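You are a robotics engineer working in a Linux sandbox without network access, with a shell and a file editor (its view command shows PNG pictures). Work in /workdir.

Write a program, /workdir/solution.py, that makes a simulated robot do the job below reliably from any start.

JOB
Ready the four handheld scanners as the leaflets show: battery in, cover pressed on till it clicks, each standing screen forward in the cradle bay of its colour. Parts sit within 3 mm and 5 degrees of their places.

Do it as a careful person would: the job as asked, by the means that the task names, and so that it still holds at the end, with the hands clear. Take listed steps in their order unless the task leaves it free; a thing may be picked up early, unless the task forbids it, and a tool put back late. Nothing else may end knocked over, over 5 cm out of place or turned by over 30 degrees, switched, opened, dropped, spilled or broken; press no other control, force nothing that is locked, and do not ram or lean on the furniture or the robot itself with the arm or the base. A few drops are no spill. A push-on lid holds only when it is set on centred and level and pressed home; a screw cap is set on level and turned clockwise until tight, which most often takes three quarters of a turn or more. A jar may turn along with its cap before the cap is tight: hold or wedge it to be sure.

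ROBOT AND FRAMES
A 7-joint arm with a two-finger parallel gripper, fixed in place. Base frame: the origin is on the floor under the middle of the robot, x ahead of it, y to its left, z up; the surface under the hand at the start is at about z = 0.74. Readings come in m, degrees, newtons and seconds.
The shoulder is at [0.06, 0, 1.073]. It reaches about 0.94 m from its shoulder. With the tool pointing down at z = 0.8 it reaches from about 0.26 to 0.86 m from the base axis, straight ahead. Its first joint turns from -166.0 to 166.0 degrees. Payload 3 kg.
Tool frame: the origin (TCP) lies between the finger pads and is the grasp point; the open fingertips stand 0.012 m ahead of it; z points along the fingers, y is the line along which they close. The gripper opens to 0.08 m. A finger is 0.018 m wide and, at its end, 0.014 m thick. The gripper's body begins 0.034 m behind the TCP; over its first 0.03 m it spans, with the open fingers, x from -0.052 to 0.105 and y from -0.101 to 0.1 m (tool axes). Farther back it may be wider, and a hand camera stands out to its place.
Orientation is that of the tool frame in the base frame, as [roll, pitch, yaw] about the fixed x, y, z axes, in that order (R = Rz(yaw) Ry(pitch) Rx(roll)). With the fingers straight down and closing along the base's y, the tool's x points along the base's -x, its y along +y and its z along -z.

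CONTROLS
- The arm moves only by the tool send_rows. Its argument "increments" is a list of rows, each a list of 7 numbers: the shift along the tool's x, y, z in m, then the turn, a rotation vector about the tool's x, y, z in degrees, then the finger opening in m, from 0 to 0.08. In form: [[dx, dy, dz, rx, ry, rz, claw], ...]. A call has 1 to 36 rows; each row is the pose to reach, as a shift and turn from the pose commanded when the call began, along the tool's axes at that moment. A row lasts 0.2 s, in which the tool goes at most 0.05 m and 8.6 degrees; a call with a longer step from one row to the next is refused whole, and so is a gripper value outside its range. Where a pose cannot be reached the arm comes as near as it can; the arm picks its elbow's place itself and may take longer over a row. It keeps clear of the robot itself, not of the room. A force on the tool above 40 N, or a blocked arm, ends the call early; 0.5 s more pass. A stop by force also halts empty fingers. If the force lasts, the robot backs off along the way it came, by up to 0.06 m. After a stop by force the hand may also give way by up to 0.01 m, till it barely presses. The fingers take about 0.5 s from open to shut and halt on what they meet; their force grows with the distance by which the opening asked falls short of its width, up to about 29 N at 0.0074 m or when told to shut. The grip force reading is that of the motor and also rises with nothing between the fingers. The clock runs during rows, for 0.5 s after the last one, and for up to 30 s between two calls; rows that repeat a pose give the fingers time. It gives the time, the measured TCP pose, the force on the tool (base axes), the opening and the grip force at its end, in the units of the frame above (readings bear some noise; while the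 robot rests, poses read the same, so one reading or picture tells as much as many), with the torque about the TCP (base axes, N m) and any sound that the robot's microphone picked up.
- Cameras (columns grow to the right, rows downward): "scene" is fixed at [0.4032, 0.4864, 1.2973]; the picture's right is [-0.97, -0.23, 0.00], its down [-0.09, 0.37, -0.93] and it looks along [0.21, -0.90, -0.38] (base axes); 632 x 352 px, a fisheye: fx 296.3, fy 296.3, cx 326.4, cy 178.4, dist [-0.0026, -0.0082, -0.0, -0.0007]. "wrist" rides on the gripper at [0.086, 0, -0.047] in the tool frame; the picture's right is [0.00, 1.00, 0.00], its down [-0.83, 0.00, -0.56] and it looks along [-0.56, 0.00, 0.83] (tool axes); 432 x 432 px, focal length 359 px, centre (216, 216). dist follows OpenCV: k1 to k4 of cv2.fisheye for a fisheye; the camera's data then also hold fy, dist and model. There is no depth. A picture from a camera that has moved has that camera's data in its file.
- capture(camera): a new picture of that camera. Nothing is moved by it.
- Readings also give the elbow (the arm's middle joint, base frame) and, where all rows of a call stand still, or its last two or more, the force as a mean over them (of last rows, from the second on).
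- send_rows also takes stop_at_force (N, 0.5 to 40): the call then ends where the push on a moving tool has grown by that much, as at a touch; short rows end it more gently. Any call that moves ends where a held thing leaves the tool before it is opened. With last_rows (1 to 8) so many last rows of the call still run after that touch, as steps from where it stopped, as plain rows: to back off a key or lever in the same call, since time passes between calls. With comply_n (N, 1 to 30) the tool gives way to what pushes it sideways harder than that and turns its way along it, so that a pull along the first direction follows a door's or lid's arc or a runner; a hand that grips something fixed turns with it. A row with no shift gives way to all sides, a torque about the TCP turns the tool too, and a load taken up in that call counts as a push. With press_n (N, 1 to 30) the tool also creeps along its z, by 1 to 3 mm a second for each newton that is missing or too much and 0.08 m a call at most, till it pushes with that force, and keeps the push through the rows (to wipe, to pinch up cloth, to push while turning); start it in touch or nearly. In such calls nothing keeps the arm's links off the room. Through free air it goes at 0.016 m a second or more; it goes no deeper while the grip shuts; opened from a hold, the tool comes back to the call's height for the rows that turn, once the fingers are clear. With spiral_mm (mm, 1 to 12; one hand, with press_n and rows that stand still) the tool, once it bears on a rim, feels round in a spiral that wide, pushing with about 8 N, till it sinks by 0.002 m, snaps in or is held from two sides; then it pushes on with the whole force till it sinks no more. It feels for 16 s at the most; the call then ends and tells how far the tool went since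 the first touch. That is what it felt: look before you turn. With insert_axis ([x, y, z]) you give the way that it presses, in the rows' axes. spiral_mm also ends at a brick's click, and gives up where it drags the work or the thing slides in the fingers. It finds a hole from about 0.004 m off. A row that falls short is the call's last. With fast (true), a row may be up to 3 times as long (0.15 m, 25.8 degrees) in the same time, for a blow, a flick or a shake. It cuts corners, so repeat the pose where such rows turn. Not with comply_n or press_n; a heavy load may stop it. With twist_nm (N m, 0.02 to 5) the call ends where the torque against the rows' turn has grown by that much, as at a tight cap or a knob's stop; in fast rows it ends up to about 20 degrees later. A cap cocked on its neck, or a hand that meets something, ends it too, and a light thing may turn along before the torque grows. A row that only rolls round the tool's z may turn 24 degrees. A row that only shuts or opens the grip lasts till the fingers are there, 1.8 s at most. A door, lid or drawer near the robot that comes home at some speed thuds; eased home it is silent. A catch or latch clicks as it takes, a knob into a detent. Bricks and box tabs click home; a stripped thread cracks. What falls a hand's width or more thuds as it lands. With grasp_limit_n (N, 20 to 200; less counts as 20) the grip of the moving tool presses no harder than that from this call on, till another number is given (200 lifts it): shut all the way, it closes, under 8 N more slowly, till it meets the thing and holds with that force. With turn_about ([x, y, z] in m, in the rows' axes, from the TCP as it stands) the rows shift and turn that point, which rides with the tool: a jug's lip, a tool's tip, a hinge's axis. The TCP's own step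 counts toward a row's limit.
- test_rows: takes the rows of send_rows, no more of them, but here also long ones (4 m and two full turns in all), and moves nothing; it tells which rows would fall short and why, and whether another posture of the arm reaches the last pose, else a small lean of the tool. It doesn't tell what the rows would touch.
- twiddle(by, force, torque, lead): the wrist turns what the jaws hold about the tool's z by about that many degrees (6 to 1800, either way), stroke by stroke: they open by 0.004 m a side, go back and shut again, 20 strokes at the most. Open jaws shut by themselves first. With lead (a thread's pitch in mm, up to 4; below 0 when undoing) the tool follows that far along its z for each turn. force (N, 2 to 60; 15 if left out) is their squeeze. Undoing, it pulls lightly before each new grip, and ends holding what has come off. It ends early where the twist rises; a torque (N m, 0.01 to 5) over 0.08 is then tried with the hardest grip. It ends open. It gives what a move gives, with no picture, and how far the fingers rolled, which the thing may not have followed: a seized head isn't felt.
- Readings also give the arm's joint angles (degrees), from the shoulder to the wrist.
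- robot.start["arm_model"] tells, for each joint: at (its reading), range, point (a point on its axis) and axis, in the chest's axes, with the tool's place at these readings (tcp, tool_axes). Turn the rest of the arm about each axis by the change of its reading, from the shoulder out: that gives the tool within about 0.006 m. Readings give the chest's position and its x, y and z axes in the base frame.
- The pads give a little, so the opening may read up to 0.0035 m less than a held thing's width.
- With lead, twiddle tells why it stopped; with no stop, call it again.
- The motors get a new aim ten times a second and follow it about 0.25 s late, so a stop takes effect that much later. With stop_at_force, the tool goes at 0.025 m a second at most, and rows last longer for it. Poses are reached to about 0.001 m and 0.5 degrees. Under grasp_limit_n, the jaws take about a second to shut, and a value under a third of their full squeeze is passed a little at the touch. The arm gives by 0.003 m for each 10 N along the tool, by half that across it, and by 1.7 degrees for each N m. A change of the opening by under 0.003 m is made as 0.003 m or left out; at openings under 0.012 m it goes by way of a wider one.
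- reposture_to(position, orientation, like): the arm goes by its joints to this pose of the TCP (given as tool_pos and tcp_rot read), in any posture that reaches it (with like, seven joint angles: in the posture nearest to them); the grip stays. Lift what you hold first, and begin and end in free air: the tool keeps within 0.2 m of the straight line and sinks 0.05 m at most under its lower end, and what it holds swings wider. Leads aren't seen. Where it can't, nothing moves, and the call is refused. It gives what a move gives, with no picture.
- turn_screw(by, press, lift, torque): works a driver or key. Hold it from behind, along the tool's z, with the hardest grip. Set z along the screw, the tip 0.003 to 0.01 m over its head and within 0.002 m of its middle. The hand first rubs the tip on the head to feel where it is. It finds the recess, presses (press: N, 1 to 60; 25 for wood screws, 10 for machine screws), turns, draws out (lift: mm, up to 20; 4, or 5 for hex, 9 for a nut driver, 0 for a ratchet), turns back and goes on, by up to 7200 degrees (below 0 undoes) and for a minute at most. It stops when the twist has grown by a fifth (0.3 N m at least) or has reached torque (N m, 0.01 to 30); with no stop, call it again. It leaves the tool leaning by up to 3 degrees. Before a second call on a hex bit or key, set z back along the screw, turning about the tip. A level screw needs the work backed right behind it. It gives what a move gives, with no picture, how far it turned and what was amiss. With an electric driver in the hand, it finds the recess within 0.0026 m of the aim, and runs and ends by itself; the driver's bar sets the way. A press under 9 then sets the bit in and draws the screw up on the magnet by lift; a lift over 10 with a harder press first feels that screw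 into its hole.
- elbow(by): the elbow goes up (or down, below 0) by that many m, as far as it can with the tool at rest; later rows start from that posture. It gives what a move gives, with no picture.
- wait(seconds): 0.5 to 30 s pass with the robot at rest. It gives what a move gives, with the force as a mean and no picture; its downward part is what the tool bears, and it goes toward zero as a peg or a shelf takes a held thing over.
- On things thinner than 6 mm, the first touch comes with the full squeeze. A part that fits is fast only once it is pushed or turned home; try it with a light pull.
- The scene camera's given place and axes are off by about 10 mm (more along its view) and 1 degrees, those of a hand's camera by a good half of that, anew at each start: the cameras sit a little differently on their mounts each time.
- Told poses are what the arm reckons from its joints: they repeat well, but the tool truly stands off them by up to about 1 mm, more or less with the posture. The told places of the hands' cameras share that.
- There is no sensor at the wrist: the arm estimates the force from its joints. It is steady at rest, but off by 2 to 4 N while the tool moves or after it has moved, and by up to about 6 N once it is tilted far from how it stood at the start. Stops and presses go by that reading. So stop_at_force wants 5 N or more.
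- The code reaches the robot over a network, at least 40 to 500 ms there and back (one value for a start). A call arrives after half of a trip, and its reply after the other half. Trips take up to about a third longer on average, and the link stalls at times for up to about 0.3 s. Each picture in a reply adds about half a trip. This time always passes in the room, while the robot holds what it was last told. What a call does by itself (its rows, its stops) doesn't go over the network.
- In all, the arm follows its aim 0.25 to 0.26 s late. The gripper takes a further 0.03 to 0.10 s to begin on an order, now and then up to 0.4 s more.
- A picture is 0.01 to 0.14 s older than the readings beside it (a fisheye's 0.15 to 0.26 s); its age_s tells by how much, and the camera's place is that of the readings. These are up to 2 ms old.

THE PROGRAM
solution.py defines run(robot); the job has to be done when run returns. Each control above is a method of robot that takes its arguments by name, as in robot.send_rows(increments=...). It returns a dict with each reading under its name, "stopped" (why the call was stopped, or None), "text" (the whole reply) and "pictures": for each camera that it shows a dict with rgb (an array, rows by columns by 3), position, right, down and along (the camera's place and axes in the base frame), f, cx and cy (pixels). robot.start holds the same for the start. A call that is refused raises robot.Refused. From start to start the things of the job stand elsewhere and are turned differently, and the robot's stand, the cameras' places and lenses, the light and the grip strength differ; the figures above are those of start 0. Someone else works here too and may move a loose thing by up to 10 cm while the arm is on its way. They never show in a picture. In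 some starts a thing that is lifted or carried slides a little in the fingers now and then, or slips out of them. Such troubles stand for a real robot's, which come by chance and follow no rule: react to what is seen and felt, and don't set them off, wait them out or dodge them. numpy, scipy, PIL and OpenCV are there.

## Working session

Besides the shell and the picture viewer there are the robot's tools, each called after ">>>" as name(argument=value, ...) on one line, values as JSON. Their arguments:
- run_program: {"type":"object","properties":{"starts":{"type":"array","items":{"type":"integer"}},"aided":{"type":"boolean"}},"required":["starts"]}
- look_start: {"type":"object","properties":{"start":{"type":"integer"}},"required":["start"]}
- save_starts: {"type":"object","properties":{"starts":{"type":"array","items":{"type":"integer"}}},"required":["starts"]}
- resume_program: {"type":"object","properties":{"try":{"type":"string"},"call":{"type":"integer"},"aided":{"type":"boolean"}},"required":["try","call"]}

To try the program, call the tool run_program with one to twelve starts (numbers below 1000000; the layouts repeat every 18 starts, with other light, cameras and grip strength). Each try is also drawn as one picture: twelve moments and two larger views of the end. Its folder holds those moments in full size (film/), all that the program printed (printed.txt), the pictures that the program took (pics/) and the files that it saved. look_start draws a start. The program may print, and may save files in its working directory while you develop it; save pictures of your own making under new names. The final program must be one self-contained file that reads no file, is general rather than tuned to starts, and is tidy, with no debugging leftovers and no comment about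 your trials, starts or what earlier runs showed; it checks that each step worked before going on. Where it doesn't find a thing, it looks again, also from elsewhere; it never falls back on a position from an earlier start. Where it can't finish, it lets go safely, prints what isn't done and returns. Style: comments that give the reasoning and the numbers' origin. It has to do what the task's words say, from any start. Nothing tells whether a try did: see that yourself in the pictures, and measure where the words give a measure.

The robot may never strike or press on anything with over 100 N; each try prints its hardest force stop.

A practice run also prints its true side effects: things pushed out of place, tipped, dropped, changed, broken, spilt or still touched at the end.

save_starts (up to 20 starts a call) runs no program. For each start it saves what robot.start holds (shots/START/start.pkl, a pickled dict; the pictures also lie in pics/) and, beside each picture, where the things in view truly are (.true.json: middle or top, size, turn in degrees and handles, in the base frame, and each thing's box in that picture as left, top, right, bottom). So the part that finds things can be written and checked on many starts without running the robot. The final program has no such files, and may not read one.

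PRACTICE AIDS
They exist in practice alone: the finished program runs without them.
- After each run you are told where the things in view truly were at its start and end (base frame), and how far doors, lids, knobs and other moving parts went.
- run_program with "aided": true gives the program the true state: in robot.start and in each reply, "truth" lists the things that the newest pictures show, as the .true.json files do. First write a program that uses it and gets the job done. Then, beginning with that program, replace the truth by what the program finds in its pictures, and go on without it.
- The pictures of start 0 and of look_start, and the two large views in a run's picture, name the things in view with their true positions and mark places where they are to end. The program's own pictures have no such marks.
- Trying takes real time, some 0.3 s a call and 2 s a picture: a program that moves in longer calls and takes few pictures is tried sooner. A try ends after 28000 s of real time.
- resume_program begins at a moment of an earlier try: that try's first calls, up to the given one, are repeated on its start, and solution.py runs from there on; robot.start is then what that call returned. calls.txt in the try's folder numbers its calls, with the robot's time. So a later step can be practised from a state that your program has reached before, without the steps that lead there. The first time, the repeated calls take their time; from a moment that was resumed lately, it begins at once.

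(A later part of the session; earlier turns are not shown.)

```bash
cd /workdir && ls && wc -l src/*.py && cat mk.sh && cat inj.py col.py dev.py ed.py seg.py
```

```text
__pycache__
col.py
core.py
dev.py
e1.py
e2.py
e3.py
e4.py
e5.py
e6.py
e7.py
e8.py
ed.py
g1.py
g2.py
g3.py
g4.py
geo.py
hang.py
held.py
inj.py
lib0.py
mk.sh
off.py
pics
plot.py
runs
seg.py
sheet.py
shots
solution.py
src
st1.py
start0
t1.py
t2.py
t3.py
t4.py
t5.py
t6.py
t7.py
t8.py
t9.py
tmp
view.py
why.py
x1.py
  107 src/p1_head.py
  143 src/p2_things.py
  271 src/p3_see.py
  115 src/p4_find.py
  180 src/p5_arm.py
  183 src/p6_bench.py
  120 src/p6c_hunt.py
  234 src/p7_plan.py
  590 src/p8_job.py
 1943 total
cd /workdir; cat src/p[0-9]*.py > core.py
if [ "$1" = final ]; then cp core.py solution.py; else cat core.py dev.py $1 > solution.py; fi
python3 -m py_compile solution.py; wc -l solution.py
# ===== fault injection (development only) =====
import random as _rnd
_J={}
_init=Job.__init__
def __init(s,robot):
    _init(s,robot); _J['job']=s; _rnd.seed(int(abs(robot.start['pictures']['wrist']['rgb'].astype(int).sum()))); _J['n']={'battery':0,'cover':0,'scanner':0}
Job.__init__=__init
_move=Job.move
def move(s,aims,**how):
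    import sys
    who=sys._getframe(1).f_code.co_name
    if s.held and who=='travel' and _J['n'][s.held.kind]<(2 if s.held.kind=='scanner' else 1) and _rnd.random()<(0.45 if s.held.kind=='scanner' else 0.4):
        _J['n'][s.held.kind]+=1
        path=[a for p,q in zip([s.arm.aim,*aims],aims) for a in between(p,q,0.035,7)]
        k=_rnd.randint(1,len(path)); L('!! INJECT drop',s.held.name,k,'of',len(path))
        s.arm.send(path[:k]); claw=s.arm.claw; s.arm.grip(s.grip.width+0.006); s.arm.grip(0); s.check_hold()
    return _move(s,aims,**how)
Job.move=move
# ===== data collection (development only) =====
import random as _rnd
def _views(s,point,dist,tag):
    s.arm.claw=WIDE; n=[]
    s.arm.follow([raised(s.arm.aim,max(0,s.camera.table+0.2-s.arm.aim[2]))],step=0.02)
    az=polar(np.r_[point,0,0])[1]
    for turn,pitch in ((0,-25),(-75,-5),(75,-5),(170,-10)):
        for p2 in (pitch,pitch+12,pitch-15):
            aim=viewpoint(point,az+turn,p2,dist)
            if s.plan.room([aim],WIDE,s.bench.boxes())>0.01:
                s.view_from(aim); n.append(_T['n']); break
    L('CASE',tag,*n,'at',*np.round(point,4))
def _drop(s,goal):
    th=s.held; s.travel(goal,0.02); s.arm.grip(s.grip.width+0.006); s.arm.grip(0)
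    s.held=None; th.held=False; th.lost=True; s.bench.parts=[p for p in s.bench.parts if not p.lost]
    _views(s,np.r_[s.arm.aim[:2],s.camera.table+0.02],0.36 if th.kind=='scanner' else 0.3,th.name.replace(' ','_'))
def work(s):
    b=s.bench; _rnd.seed(int(s.arm.robot.start['pictures']['wrist']['rgb'].astype(int).sum()))
    s.attempt(s.seek); sc=list(b.scanners); _rnd.shuffle(sc); A,B,C,D=sc
    s.attempt(s.fit,A,'battery'); s.attempt(s.fit,B,'battery'); s.attempt(s.fit,A,'cover')
    for kind,near,x in (('cover',B,0.03),('battery',C,0.05),('battery',D,0.05),('cover',C,-0.06),('cover',D,-0.06)):
        try:
            s.fetch(kind)
            p=carry(near.pose,np.array([x+_rnd.uniform(-.025,.025),_rnd.choice((-1,1))*_rnd.uniform(0.012,0.045),0]))
            aim=np.r_[p[:2],s.arm.aim[2]+0.005,polar(np.r_[p,0,0])[1]+_rnd.uniform(-70,110),0]
            _drop(s,aim)
        except Setback as e:
            L('skip',e)
            if s.held: s.attempt(s.set_down)
    for S in (A,B):
        try:
            s.make_way(S); s.raise_up(S)
            aim=s.plan.dock_aim(S,s.in_hand); aim=raised(aim,HOVER); f=_rnd.uniform(0.1,0.85)
            here=s.arm.aim; goal=from_polar(*(polar(here)*(1-f)+polar(aim)*f)); goal[2]=aim[2]
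            _drop(s,goal)
        except Setback as e:
            L('skip',e)
            if s.held: s.attempt(s.set_down)
Job.work=work

# ===== development logging =====
import pickle as _pk, time as _tm, os as _os
_LOG=open('log.txt','w'); _T={'truth':{},'n':0,'calls':0,'cpu':_tm.process_time()}
def L(*a):
    _LOG.write(' '.join(str(x) for x in a).replace('np.float64','')+'\n'); _LOG.flush()
def _r(x,k=1,m=1000): return np.round(np.array(x,float)*m,k).tolist()
def _show(T): return _r(T[:3,3]),_r(Rotation.from_matrix(T[:3,:3]).as_euler('xyz',degrees=True),1,1)
_STD=('time','tool_pos','tcp_rot','wrist_force','moment','opening','finger_force','joint angles','elbow','chest position','chest axes',"joints allow a turn about the tool's z of")
class _R:
    def __init__(s,r): s._r=r; s.start=r.start; s.Refused=r.Refused
    def __getattr__(s,n):
        def f(**k):
            rep=getattr(s._r,n)(**k); _T['calls']+=1
            if n!='capture': _T.setdefault('all',[]).append((n,k,{a:b for a,b in rep.items() if a not in('pictures','truth')}))
            if n=='capture': _T['cap']=rep
            else:
                extra=[l for l in rep['text'].split('\n') if l.split(':')[0] not in _STD]
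                L('   c%d'%_T['calls'],n[:4],len(k.get('increments',[])),{a:b for a,b in k.items() if a!='increments'} or '','t',rep['time'],_r(rep['tool_pos']),'F',rep['wrist_force'],'o',rep['opening'],rep['finger_force'],'q',np.round(rep['joint angles']).astype(int).tolist(),extra or '')
            return rep
        return f
_look=Job.look
def look(s):
    v=_look(s); _T['n']+=1; cap=_T['cap']
    cap['last']={k:x for k,x in s.arm.reply.items() if k not in('pictures','truth')}
    cap['state']=dict(camera=dict(vars(s.camera)),held=s.held and s.held.name,in_hand=s.in_hand,things=[(t.kind,t.colour,t.pose,list(t.fitted),t.lost,t.docked) for t in [s.bench.cradle,*s.bench.scanners,*s.bench.parts]])
    _pk.dump(cap,open('v%03d.pkl'%_T['n'],'wb')); L('  LOOK v%03d'%_T['n'],'c%d'%_T['calls']); _moved(s,cap); return v
Job.look=look
def _moved(s,cap):
    """say when the truth differs from the belief: moved things and slides"""
    ts=cap.get('truth') or []
    if not ts: return
    if s.held:
        p=s.arm.tool@s.in_hand; key={'battery':'blue','cover':'cover'}.get(s.held.kind,s.held.colour)
        c=[t for t in ts if key in t['name']]
        if c:
            t=min(c,key=lambda t:np.linalg.norm(p[:3,3]-t['centre'])); d=s.arm.tool[:3,:3].T@(np.array(t['centre'])-p[:3,3]); dt=t['tilt']-angle(p[:3,2],Z)
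            if np.linalg.norm(d)>0.003 or abs(dt)>2.5: L('  ?? HELD',s.held.name,'truly off by',_r(d),'tilt %.0f vs %.0f'%(t['tilt'],angle(p[:3,2],Z)))
def _truth(pose):
    ts=_T['cap'].get('truth') or []
    if not ts: return ''
    t=min(ts,key=lambda t:np.linalg.norm(pose[:3,3]-t['centre'])); return 'T',t['name'][:9],_r(pose[:3,3]-t['centre']),t.get('yaw'),t.get('tilt')
_refine=refine
def refine(view,thing,start,leeway,*a,**k):
    p,m=_refine(view,thing,start,leeway,*a,**k)
    import sys
    who=sys._getframe(1).f_code.co_name
    if who not in('search','<listcomp>','measure_part') and not (who=='contradicted' and m.quality>0.85 and gap(p,start)<0.003):
        L('    fit',who,thing.name,'q %.2f seen %.2f'%(m.quality,m.seen),'d',_show(inv(start)@p),_truth(p))
    return p,m
def _wrap(cls,name,after=None):
    f=getattr(cls,name)
    def g(s,*a,**k):
        L(name.upper(),*[x.name if isinstance(x,Thing) else x for x in a if isinstance(x,(Thing,str))],'cpu %.0f'%(_tm.process_time()-_T['cpu']))
        try: r=f(s,*a,**k)
        except Setback as e:
            if not getattr(e,'told',0): L('!! SETBACK',e); e.told=1
            raise
        if after: L('  ->',name,after(s,r))
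        return r
    setattr(cls,name,g)
for _n in('fit','fetch','shift','set_down','dock','raise_up','recover','check_seat','line_up','turn_on_tail'): _wrap(Job,_n)
_wrap(Job,'calibrate',lambda s,r:(_show(s.camera.error),s.camera.table))
_wrap(Job,'get_bearings',lambda s,r:(s.bench.missing(),_show(s.bench.cradle.pose),s.bench.bays))
_wrap(Job,'seek',lambda s,r:s.bench.missing())
_wrap(Job,'reach_for',lambda s,r:(_r(polar(r.aim),3,1),r.opening,r.width))
for _n in('measure_part','measure_hang'): _wrap(Job,_n,lambda s,r:(True,_show(s.in_hand),0))
_lower=Job.lower
def lower(s,aim,*a,**k):
    r=_lower(s,aim,*a,**k); L('  -> lower',_r(s.arm.aim[:3]-aim[:3]),_r([wrap(s.arm.aim[3]-aim[3]),s.arm.aim[4]-aim[4]],2,1)); return r
Job.lower=lower
_run=run
def run(robot):
    try: _run(_R(robot))
    finally: _pk.dump(_T.get('all'),open('calls.pkl','wb'))
    L('END cpu %.0f'%(_tm.process_time()-_T['cpu']))
def sub(f,a,b):
    f='/workdir/'+f; s=open(f).read(); assert s.count(a)==1,(f,a,s.count(a)); open(f,'w').write(s.replace(a,b))
def between(f,a,z,b):
    """replace from the start of a up to the start of z"""
    f='/workdir/'+f; s=open(f).read(); assert s.count(a)==1,(f,a,s.count(a)); i=s.index(a); j=s.index(z,i+1) if z else len(s)
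    open(f,'w').write(s[:i]+b+s[j:])
P1,P2,P3,P4,P5,P6,P7,P8=['src/'+n+'.py' for n in 'p1_head p2_things p3_see p4_find p5_arm p6_bench p7_plan p8_job'.split()]
import sys,re
# seg.py run from_regex count [nth]
def short(l):
    l=re.sub(r' cpu \d+','',l.rstrip()); l=re.sub(r"'mean force: \[[^]]*\]',? ?",'',l); l=l.replace('[]','').replace('out of reach, approached as far as the arm can','OOR')
    l=re.sub(r'the force on the tool changed by as much as was asked.*?got','touch',l); l=re.sub(r"-> measure_\w+ \((\w+), (\([^)]*\)), .*",r'hand \1 \2',l)
    l=re.sub(r"'[^']*40 N[^']*'",'[40N]',l)
    l=re.sub(r' t [\d.]+','',l); l=re.sub(r'(\d)\.0\b',r'\1',l).replace(', ',',').replace("'",'').replace('stop_at_force','saf')
    return l.strip()[:170]
L=[l for l in open(sys.argv[1]+'/log.txt') if not re.match(r'MEASURE_|FETCH|SEEK|   c\d+ elbo',l)]
idx=[i for i,l in enumerate(L) if re.search(sys.argv[2],l)]
i=idx[int(sys.argv[4]) if len(sys.argv)>4 else 0]; n=int(sys.argv[3])
for l in (L[i:i+n] if n>0 else L[i+n:i+1]): print(short(l))
```

```bash
cd /workdir && cat src/p8_job.py
```

```text
# ------------------------------------------------------------------------------------- the job

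# Rings of survey views, as (radius, height above the table, pitch): the whole table, then its
# near part from steeply above, then its far part from closer by.
RINGS = ((0.41, 0.30, 0), (0.37, 0.28, -22), (0.55, 0.22, -5))
# Calibration views of one scanner, as (wrist turn, pitch, distance).
ROUND_VIEWS = ((-80, -10, 0.2), (-20, 18, 0.22), (0, -28, 0.19), (60, 0, 0.17), (100, -25, 0.24),
               (160, 0, 0.2))
TOUCH = 7             # N; the arm's force reading wanders by up to 4 N on the move
PINCH = 5.3           # N; half of this bears a scanner, but lets it slide as it swings
TRIES = 6             # at each step of each scanner


class Job:
    def __init__(self, robot):
        self.arm, self.bench = Arm(robot), Bench()
        self.plan = Planner(self.bench, self.arm)
        self.camera = self.bench.camera
        self.held = self.grip = self.in_hand = None
        self.aside = 0.0          # where the pads meet, along the tool's y
        self.azimuths = []        # those in which there is table
        self.charted = []         # the views from which the table is mapped

    # ---- moving

    def load(self):
        """Points on the held thing, in tool axes."""
        return skin(self.held.boxes(self.in_hand), 0.02) if self.held else None

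    def check_hold(self):
        # The pads give, so the opening reads up to 3.5 mm less than the width that is held.
        if self.held and (self.arm.opening < self.grip.width - 0.005
                          or self.arm.reply["finger_force"] < 2):
            thing, self.held = self.held, None
            thing.pose, thing.held = self.arm.tool @ self.in_hand, False
            self.bench.lose(thing)
            raise Setback(f"the {thing.name} slipped out of the fingers")

    def move(self, aims, **how):
        """A move through free air: any stop is a setback."""
        stopped = self.arm.follow(aims, **how)
        self.check_hold()
        if stopped:
            raise Setback(stopped)

    def settle(self, aim, within=0.0009):
        """Go on to the aim if the hand is off it by more than the arm's own scatter."""
        for _ in range(2):
            if self.arm.miss(aim) > within:
                self.move([aim])
        if self.arm.miss(aim) > max(within, 0.004):
            self.arm.unwind(self.camera.table + 0.28)
            raise Setback("the arm does not get to its aim")

    def travel(self, goal, within=0.003):
        self.arm.lift_elbow()
        way = self.plan.route(goal, self.load())
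        if way is None:
            raise Setback("there is no clear way for the hand")
        self.move(way)
        self.settle(goal, within)

    def lower(self, aim, force=TOUCH, step=0.005):
        """Go to the aim, or till a touch. Gives by how much the hand ends above the aim."""
        for again in (False, True):       # a false touch does not come again in the same place
            if again:
                self.move([raised(self.arm.aim, 0.002)])
            stopped = self.arm.follow([aim], step=step, stop_at_force=force)
            self.check_hold()
            if not stopped or self.arm.aim[2] - aim[2] < 0.006:
                break
        return self.arm.aim[2] - aim[2]

    def let_go(self, play=0.006):
        """Open just enough, and draw back along the fingers."""
        thing, self.held = self.held, None
        thing.pose, thing.held = self.arm.tool @ self.in_hand, False
        self.arm.grip(self.grip.width + 2 * play)
        self.move([backed(self.arm.aim, LOOK_BACK)])

    # ---- looking

    def look(self):
        picture = self.arm.robot.capture(camera="wrist")["pictures"]["wrist"]
        held = self.held.boxes(self.arm.tool @ self.in_hand, 0.002) if self.held else []
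        return View(picture, self.arm.tool, self.arm.opening, self.camera, held)

    def view_from(self, aim):
        self.travel(aim, 0.01)
        return self.look()

    def sweep(self):
        """The first ring of views, both ways from where the hand is till the table ends."""
        radius, height, pitch = RINGS[0]
        start = 20 * np.clip(round(polar(self.arm.aim)[1] / 20), -4, 4)
        first = self.arm.robot.start["pictures"]["wrist"]["rgb"]
        self.camera.white, views = table_colour([first]), {}
        for way in (20, -20) if start > 20 else (-20, 20):
            for azimuth in np.arange(start + way * bool(views), np.sign(way) * SWING, way):
                aim = from_polar(radius, azimuth, self.camera.table + height, 0, pitch)
                view = self.view_from(aim)
                share = view.layer("table").mean()
                if share > 0.3 or azimuth == start:
                    views[azimuth] = view
                if share < 0.4 and azimuth != start:
                    break
        self.azimuths = sorted(views)
        return list(views.values())

    def ring(self, radius, height, pitch):
        azimuths = self.azimuths
        if polar(self.arm.aim)[1] > np.mean(azimuths):
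            azimuths = azimuths[::-1]
        aims = [from_polar(radius, azimuth, self.camera.table + height, 0, pitch)
                for azimuth in azimuths]
        return [self.view_from(aim) for aim in aims
                if self.plan.room([aim], WIDE, self.bench.boxes()) > 0.01]

    def look_at(self, point, distance, pitches=(-12, 5, -28), turns=(0, 40, -40, 90, 180)):
        """A view with the point in its middle, by the first wrist turn and pitch that will do."""
        azimuth = polar(np.r_[point, 0, 0])[1]
        for turn, pitch in product(turns, pitches):
            aim = viewpoint(point, azimuth + turn, pitch, distance)
            if self.plan.room([aim], WIDE, self.bench.boxes(), self.load()) > 0.01:
                return self.view_from(aim)
        raise Setback("there is no place to look from")

    def get_bearings(self):
        """Find the scanners and the cradle, calibrate the camera, then find everything anew."""
        bench, views = self.bench, self.sweep()
        bench.forget()
        for ring in (None, *RINGS[1:]):
            views += self.ring(*ring) if ring else []
            bench.find_scanners(views)
            bench.find_cradle(views)
            if not bench.cradle.lost:
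                break
        else:
            raise Setback("the cradle is not to be seen")
        bench.chart(views)
        self.calibrate()
        # Only a view of the whole row rules out a fit that is one bay off.
        views.append(self.look_at(carry(bench.cradle.pose, np.array([-0.03, 0, 0.02])), 0.4))
        bench.forget()
        bench.find_scanners(views)
        bench.find_cradle(views[-1:])
        bench.chart(views)
        bench.find_parts(views)
        bench.chart(views)
        self.charted = views

    def calibrate(self):
        """The camera sits some 5 mm off its told place, and the well has under 1 mm of play."""
        bench = self.bench
        for scanner in sorted((scanner for scanner in bench.scanners if not scanner.lost),
                              key=lambda s: abs(polar(aim_of(s.pose))[0] - 0.5)):
            top = scanner.pose[:3, 3] + scanner.half[2] * Z
            azimuth, others, matches = polar(aim_of(scanner.pose))[1], bench.boxes([scanner]), []
            for turn, pitch, distance in ROUND_VIEWS:
                aim = viewpoint(top, azimuth + turn, pitch, distance)
                if self.plan.room([aim], WIDE, bench.boxes()) > 0.015:
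                    _, match = search(self.view_from(aim), scanner, [scanner.pose], table_shifts(6),
                                      ANYHOW, others)
                    if match and match.quality > GOOD:
                        matches.append(match)
            if len(matches) >= 4 and calibrate(self.camera, scanner, matches, others):
                return
        raise Setback("the camera could not be calibrated")

    def inspect(self, place):
        """Look from four sides at where something went missing."""
        point, views = np.r_[place[:2], self.camera.table], []
        self.rise(0.24)           # a scanner may have landed upright, and 0.15 m tall
        for turn in (-75, 0, 75, 170):
            with suppress(Setback):
                views.append(self.look_at(point + 0.02 * Z, 0.36, (-8, 5, -25), [turn]))
        if views:
            self.bench.find_fallen(point, views)
            self.bench.absorb(views)

    def seek(self):
        """Look for whatever is missing: first where things were last, then all over the table."""
        bench = self.bench
        for name, place in bench.traces[:-4:-1]:
            if name in bench.missing():
                self.inspect(place)
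        for ring in (RINGS[1], RINGS[0], RINGS[2]):
            if bench.missing():
                views = self.ring(*ring)
                self.charted += views
                bench.chart(self.charted)
                bench.absorb(views)

    # ---- taking and setting down

    def reach_for(self, thing, choose):
        """Bring the open fingers round a thing, after a last look: it may have been moved."""
        self.set_down()
        for looks in range(5):
            grip = choose()
            if grip is None:
                raise Setback(f"there is no way to take the {thing.name}")
            above = backed(grip.aim, LOOK_BACK)
            if looks and self.arm.miss(above) < 0.015:
                break
            self.arm.claw = WIDE
            self.travel(above, 0.01)
            self.bench.absorb([self.look()], thing)
            if thing.lost:
                raise Setback(f"the {thing.name} is no longer where it was")
        else:
            raise Setback(f"the {thing.name} does not keep still")
        self.arm.claw = grip.opening
        self.move([above])
        if self.lower(grip.aim) > 0.003:
            raise Setback(f"the fingers met something beside the {thing.name}")
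        self.settle(grip.aim, 0.0015)
        return grip

    def close_on(self, thing, grip, claw=0.0):
        self.arm.grip(claw)
        if abs(self.arm.opening - grip.width) > 0.0035:
            self.arm.grip(grip.opening)
            self.bench.lose(thing)
            raise Setback(f"the fingers did not get the {thing.name}")
        self.held, self.grip, self.in_hand = thing, grip, grip.in_hand
        thing.held = True

    def take(self, thing, choose):
        self.close_on(thing, self.reach_for(thing, choose))
        self.move([raised(self.arm.aim, CRUISE)], step=0.02)

    def set_down(self, suits=None):
        """Put whatever is held on a clear patch of table, one that suits if there is any."""
        thing, plan, way = self.held, self.plan, None
        if thing is None:
            return
        # A scanner would topple from its tail. The swing is undone, the table turning it back.
        hangs = thing.kind == "scanner" and abs(self.in_hand[2, 0]) > 0.7
        grip = LAID if hangs else self.grip
        suits = suits or hangs and (lambda pose: plan.head_grip(thing, pose))
        for _ in range(4):
            aim = plan.clear_patch(thing, grip, suits)
            if aim is None:
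                raise Setback(f"there is no room to set the {thing.name} down")
            looked = way is not None
            way = plan.swing(thing, grip._replace(aim=aim), 84) if hangs else [raised(aim, CRUISE)]
            if looked and self.arm.miss(way[-1]) < 0.015:
                break
            self.travel(way[-1])
            self.bench.absorb([self.look()])
        if hangs:
            self.move(way[::-1], step=0.01, turn=4)
        self.lower(aim, 15 if hangs else TOUCH)
        self.in_hand = grip.in_hand
        self.let_go()
        thing.pose = resting(thing, level(thing.pose), self.camera.table)
        self.bench.absorb([self.look()], thing)

    def shift(self, thing, suits):
        """Move a thing that is too far, hemmed in or the wrong way up till it lies better."""
        for _ in range(4):
            self.take(thing, lambda: self.plan.any_grip(thing))
            self.set_down(suits)
            if thing.lost:
                raise Setback(f"the {thing.name} is not where it was put")
            if thing.pose[2, 2] > 0.5 or suits(thing.pose):
                return

    # ---- battery and cover

    def measure_part(self, view):
        """Measure how the held part sits in the fingers: it may have slid.

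        Too little of it shows to tell a tilt. If it is too dark to make out, it is taken not to
        have moved; the height at which it touches down will tell otherwise.
        """
        part, tool, best = self.held, view.tool, -1
        # The pads centre it, though up to 2 mm beside the told TCP. The batteries, which come
        # first, show by how much; a black cover's sides are often lost in shadow.
        self.in_hand = frame((self.aside - self.in_hand[1, 3]) * Y) @ self.in_hand
        leeway = (0.002, 0.002 * (part.kind == "battery"), 0.002, 0, 0, 0)
        for guess in [frame(x * X) @ self.in_hand for x in (0, -0.004, 0.004, -0.008, 0.008)]:
            pose, match = refine(view, part, tool @ guess, leeway, (), tool[:3, :3])
            in_hand = inv(tool) @ pose
            if abs(in_hand[1, 3]) < 0.003 and match.share() > 0.4 and match.quality > best + 0.15:
                self.in_hand, self.aside, best = in_hand, in_hand[1, 3], match.quality
        view.held = part.boxes(tool @ self.in_hand, 0.002)

    def holds_squarely(self, kind):
        """Whether the hand has such a part, in a hold that lets it be seated."""
        if self.held is None or self.held.kind != kind or self.grip.width != 2 * HALF[kind][1]:
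            return False
        x, _, z = carry(inv(self.in_hand), FINGERTIP * Z)
        tips = z + HALF[kind][2] - TIP_HEIGHT[kind]      # how much higher than they should be
        return angle(self.in_hand[:3, 2], -Z) < 4 and abs(x) < 0.01 and -0.003 < tips < 0.005

    def fetch(self, kind):
        """Take a loose part by the plain grip, moving it within reach first if need be."""
        plan = self.plan
        self.set_down()
        for _ in range(3):
            parts = sorted(self.bench.loose(kind), key=lambda part: polar(aim_of(part.pose))[0])
            # One that has landed on something else is in the way, and so goes first.
            parts = [part for part in parts if part.pose[2, 3] > self.camera.table + 0.012] or parts
            part = next((part for part in parts if plan.plain_grip(part)), None)
            if part:
                return self.take(part, lambda: plan.plain_grip(part))
            part = next((part for part in parts if plan.any_grip(part)), None)
            if part:
                self.shift(part, lambda pose: plan.plain_grip(part, pose))
        raise Setback(f"no {kind} can be reached")

    def measure_scanner(self, view, scanner, boxes):
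        """Measure a scanner from close by. Its height is left free, as the arm's is 1 mm off."""
        pose, match = refine(view, scanner, scanner.pose, self.camera.lying,
                             self.bench.boxes([scanner]) + boxes)
        # From very close the hand may hide all but the lengthwise edges.
        same = gap(pose, scanner.pose) < 0.003 and (match.quality if match.seen > 0.35
                                                    else match.share()) > FAIR
        if not same and match.quality < GOOD:
            self.bench.lose(scanner)
            raise Setback(f"the {scanner.name} is no longer where it was")
        scanner.pose = pose

    def line_up(self, scanner, part):
        """Hover over the seat, and steer by pictures that show both the part and the scanner."""
        for looks in range(4):
            aim = self.plan.seat_aim(scanner, part.kind, self.in_hand)
            if aim is None:
                raise Setback(f"the {scanner.name} cannot be reached")
            # From any lower, the part's edge would be lost in its own shadow.
            if looks and self.arm.miss(raised(aim, 0.04)) < 0.004:
                break
            self.travel(raised(aim, 0.04))
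            view = self.look()
            self.measure_part(view)
            if not self.holds_squarely(part.kind):
                raise Setback(f"the {part.name} has slid in the fingers")
            self.measure_scanner(view, scanner, view.held)
        self.move([raised(aim, 0.016)], step=0.015)       # 7 mm above the first touch
        self.settle(raised(aim, 0.016))
        return aim

    def seat(self, scanner, part):
        """Lower the held part onto its seat. Tells whether it went home."""
        aim = self.line_up(scanner, part)
        # A part that has caught on the rim stays 8 mm up; a cover rests 1.5 mm up till pressed.
        if self.lower(raised(aim, -0.002), step=0.003) < 0.0065:
            view = self.look()
            self.measure_scanner(view, scanner, view.held)
            off = inv(scanner.pose @ SEAT[part.kind]) @ self.arm.tool @ self.in_hand
            if np.hypot(*off[:2, 3]) < 0.004 and (part.kind == "battery" or self.click()):
                return True
        self.move([raised(self.arm.aim, 0.025)], step=0.01)
        return False

    def fit(self, scanner, kind):
        """Put a battery into a scanner, or click a cover onto it, and see that it sits."""
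        plan = self.plan
        nominal = inv(tool_pose([0, 0, 0.01, 0, 0]))
        if plan.seat_aim(scanner, kind, nominal) is None:
            self.shift(scanner, lambda pose: plan.head_grip(scanner, pose, self.full_row(scanner)))
        if not self.holds_squarely(kind):
            self.fetch(kind)
        part = self.held
        if not (self.seat(scanner, part) or self.seat(scanner, part)):
            self.set_down()       # a fresh grip undoes any slide that the pictures did not show
            raise Setback(f"the {kind} does not go onto the {scanner.name}")
        self.let_go()
        self.check_seat(scanner, part)
        self.bench.parts.remove(part)
        scanner.fitted.append(kind)
        scanner.redraw()

    def click(self):
        """Press the held cover, harder each time, till its catch is heard."""
        for force in (0, 16, 23, 30):
            if force:
                self.arm.send([self.arm.aim] * 7, press_n=force)
            if any(sound in self.arm.reply["text"] for sound in ("snap", "click")):
                self.arm.send([self.arm.aim])    # ease off, or the fingers would sink on opening
                return True
        return False

    def check_seat(self, scanner, part):
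        """See that the part sits as it should. If not, it counts as a loose one again."""
        view = self.look()
        try:
            self.measure_scanner(view, scanner, part.boxes(scanner.pose @ SEAT[part.kind], 0.001))
        except Setback:
            return        # moved since, with the part: it will be looked for with the part on
        seat = scanner.pose @ SEAT[part.kind]
        part.pose, match = refine(view, part, seat, (0.002, 0.002, 0.002, 2, 2, 2),
                                  [(scanner.pose, scanner.half - 0.0005)])
        askew, unseen = gap(part.pose, seat) > 0.003 or tilt(part.pose) > 5, match.quality < FAIR
        # A black cover may be hard to make out, but its click outweighs a poor picture.
        if (askew and match.quality > GOOD) if part.kind == "cover" else (askew or unseen):
            if unseen:
                self.bench.lose(part)
            raise Setback(f"the {part.kind} does not sit right on the {scanner.name}")

    # ---- the cradle

    def full_row(self, scanner):
        """The boxes that the other scanners will fill once they stand in their bays."""
        return [box for other in self.bench.scanners if other is not scanner
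                for box in other.boxes(self.bench.berth(other))]

    def make_way(self, scanner):
        """Move a scanner if it cannot be raised where it lies, now or when the others stand."""
        def suits(pose):
            return self.plan.head_grip(scanner, pose, self.full_row(scanner))

        self.set_down()
        if scanner.lost:
            raise Setback(f"the {scanner.name} is no longer where it was")
        if not suits(scanner.pose):
            self.shift(scanner, suits)

    def pinch(self):
        """Hold the scanner so lightly that it can swing. The grip goes in steps of about 3 N."""
        for short in np.arange(0.0004, 0.003, 0.0003):
            self.arm.grip(self.grip.width + 0.004)   # the fingers make no move under 3 mm
            self.arm.grip(self.grip.width - short)
            if self.arm.reply["finger_force"] > PINCH:
                break

    def measure_hang(self, view):
        """Measure how the scanner hangs in the fingers. Gives the pitch that sets it upright."""
        scanner, tool, axes = self.held, view.tool, view.tool[:3, :3]
        pose, match = refine(view, scanner, tool @ self.in_hand, SWUNG, (), axes)
        if match.quality < GOOD:
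            # Beyond these angles its screen would be seen edge on, and fit any line.
            guesses = [tool @ hanging(pitch) for pitch in range(-28, 41, 4)]
            shifts = grid(range(-6, 7), [0], range(-5, 7)) * 0.002 @ axes.T
            other, rival = search(view, scanner, guesses, shifts, SWUNG, (), axes)
            if rival and rival.quality > match.quality:
                pose, match = other, rival
        # Its sides may be lost against what is behind it, but not the frame of its screen.
        if match.quality < FAIR and match.share(match.points["painted"]) < 0.9:
            raise Setback(f"the {scanner.name} cannot be made out in the fingers")
        self.in_hand = inv(tool) @ pose
        view.held = scanner.boxes(pose, 0.002)
        return bearing(-self.in_hand[2::-2, 0])

    def raise_up(self, scanner):
        """Take a scanner near its head, and let it swing down between the pads."""
        grip = self.reach_for(scanner, lambda: self.plan.head_grip(scanner))
        self.close_on(scanner, grip)
        self.pinch()
        way, wanted = self.plan.swing(scanner, grip), self.plan.dock_pitch(scanner)
        self.in_hand = hanging(wanted)
        try:
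            self.arm.send([aim for a, b in zip([self.arm.aim, *way], way)
                           for aim in between(a, b, 0.012, 4)] + [way[-1]] * 2)
            self.check_hold()
            for again in (True, True, False):
                pitch = self.measure_hang(self.look())
                # Upright on the spot: a wrist that has passed through straight must return so.
                self.lean(pitch)
                holds = [frame(turn=spare * Y) @ self.in_hand for spare in (-2, 2)]
                if not again or all(self.plan.dock_aim(scanner, h) is not None for h in holds):
                    break
                self.turn_on_tail(wanted)
        finally:
            if self.held:
                self.arm.grip(0)

    def turn_on_tail(self, pitch):
        """Stand the loosely held scanner on the table, which keeps it upright as the hand leans."""
        pose = self.arm.tool @ self.in_hand
        # Going 2 mm too far, and 3 mm more on the way, only slides it deeper between the pads.
        down = raised(self.arm.aim, -gap(resting(self.held, pose, self.camera.table), pose) - 0.002)
        leant = raised(np.r_[down[:4], pitch], -0.003)
        self.move([down, leant, raised(leant, 0.015)], step=0.004, turn=2.5)
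        self.in_hand = hanging(pitch)

    def lean(self, pitch):
        """Change the hand's pitch where it is, rising as far as that needs."""
        for rise in (0.012, 0.03, 0.06, 0.1):
            start = raised(self.arm.aim, rise)
            end = np.r_[start[:4], pitch]
            if self.plan.room(between(start, end, 1, 6), self.arm.opening, self.bench.boxes(),
                              self.load()) > 0.004:
                return self.move([start, end], turn=5)
        raise Setback("there is no room to lean the hand")

    def dock(self, scanner):
        """Stand a scanner in its bay, and see that it stands right."""
        bench, cradle = self.bench, self.bench.cradle
        if scanner.docked:        # it slipped, but into its place
            return
        self.make_way(scanner)
        self.raise_up(scanner)
        for _ in range(3):
            for looks in range(4):
                aim = self.plan.dock_aim(scanner, self.in_hand)
                if aim is None:
                    raise Setback(f"the {scanner.name} hangs at the wrong angle for its bay")
                if looks and self.arm.miss(raised(aim, HOVER)) < 0.002:
                    break
                self.travel(raised(aim, HOVER))
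                view = self.look()
                self.measure_hang(view)
                pose, match = refine(view, cradle, cradle.pose, (0.002, 0.002, 0, 0, 0, 0.2),
                                     bench.boxes([cradle]) + view.held)
                if match.quality > GOOD and len(match.points) > 30:
                    cradle.pose = pose
            self.settle(raised(aim, HOVER))
            if self.lower(raised(aim, -0.003), force=10, step=0.004) < 0.007:
                break
            self.move([raised(aim, HOVER)], step=0.01)
        else:
            raise Setback(f"the {scanner.name} does not go into its bay")
        self.let_go()
        if not bench.in_berth(scanner, self.look()):
            bench.lose(scanner)
            raise Setback(f"the {scanner.name} does not stand right in its bay")

    # ---- the whole

    def rise(self, height):
        """Go straight up to this height above the table, or as near to it as the arm can."""
        short = max(0, self.camera.table + height - self.arm.aim[2])
        self.arm.follow([raised(self.arm.aim, short)], step=0.02)
        self.check_hold()

    def recover(self):
        """After a setback: get clear, and find what has gone astray."""
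        self.rise(0.1)
        if self.charted:
            self.seek()

    def attempt(self, step, *arguments):
        """Carry out a step, recovering from setbacks. Tells whether it was done."""
        for tries in range(TRIES):
            try:
                if tries:
                    self.recover()
                if not any(isinstance(thing, Thing) and thing.lost for thing in arguments):
                    step(*arguments)
                    return True
            except Setback as setback:
                print(f"Setback: {setback}.")
        return False

    def work(self):
        scanners = self.bench.scanners
        self.attempt(self.seek)
        for kind, before in (("battery", []), ("cover", ["battery"])):
            for scanner in scanners:
                if scanner.fitted == before:
                    self.attempt(self.fit, scanner, kind)
        ready = [scanner for scanner in scanners if "cover" in scanner.fitted]
        for scanner in ready:
            self.attempt(self.make_way, scanner)
        for scanner in ready:
            self.attempt(self.dock, scanner)

    def stand_back(self):
        """End with empty fingers, well clear of everything, and see that the row still stands."""
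        bench = self.bench
        with suppress(Setback):
            self.set_down()
        with suppress(Setback):
            if self.held:         # with no clear patch to be had, it goes on whatever is below
                self.lower(np.r_[self.arm.aim[:2], self.camera.table, self.arm.aim[3:]])
                self.let_go()
        self.rise(0.25)
        standing = [scanner for scanner in bench.scanners if scanner.docked]
        if standing:
            view = self.look_at(carry(bench.cradle.pose, 0.11 * Z), 0.4, (20, 5))
            for scanner in standing:
                bench.in_berth(scanner, view)

    def report(self):
        for scanner in self.bench.scanners:
            undone = [f"no {kind}" for kind in SEAT if kind not in scanner.fitted]
            undone += [] if scanner.docked else ["not in its bay"]
            if undone:
                print(f"Not done: the {scanner.name} ({', '.join(undone)}).")


def run(robot):
    job = Job(robot)
    if job.attempt(job.get_bearings):
        job.work()
    job.attempt(job.stand_back)
    job.report()
```

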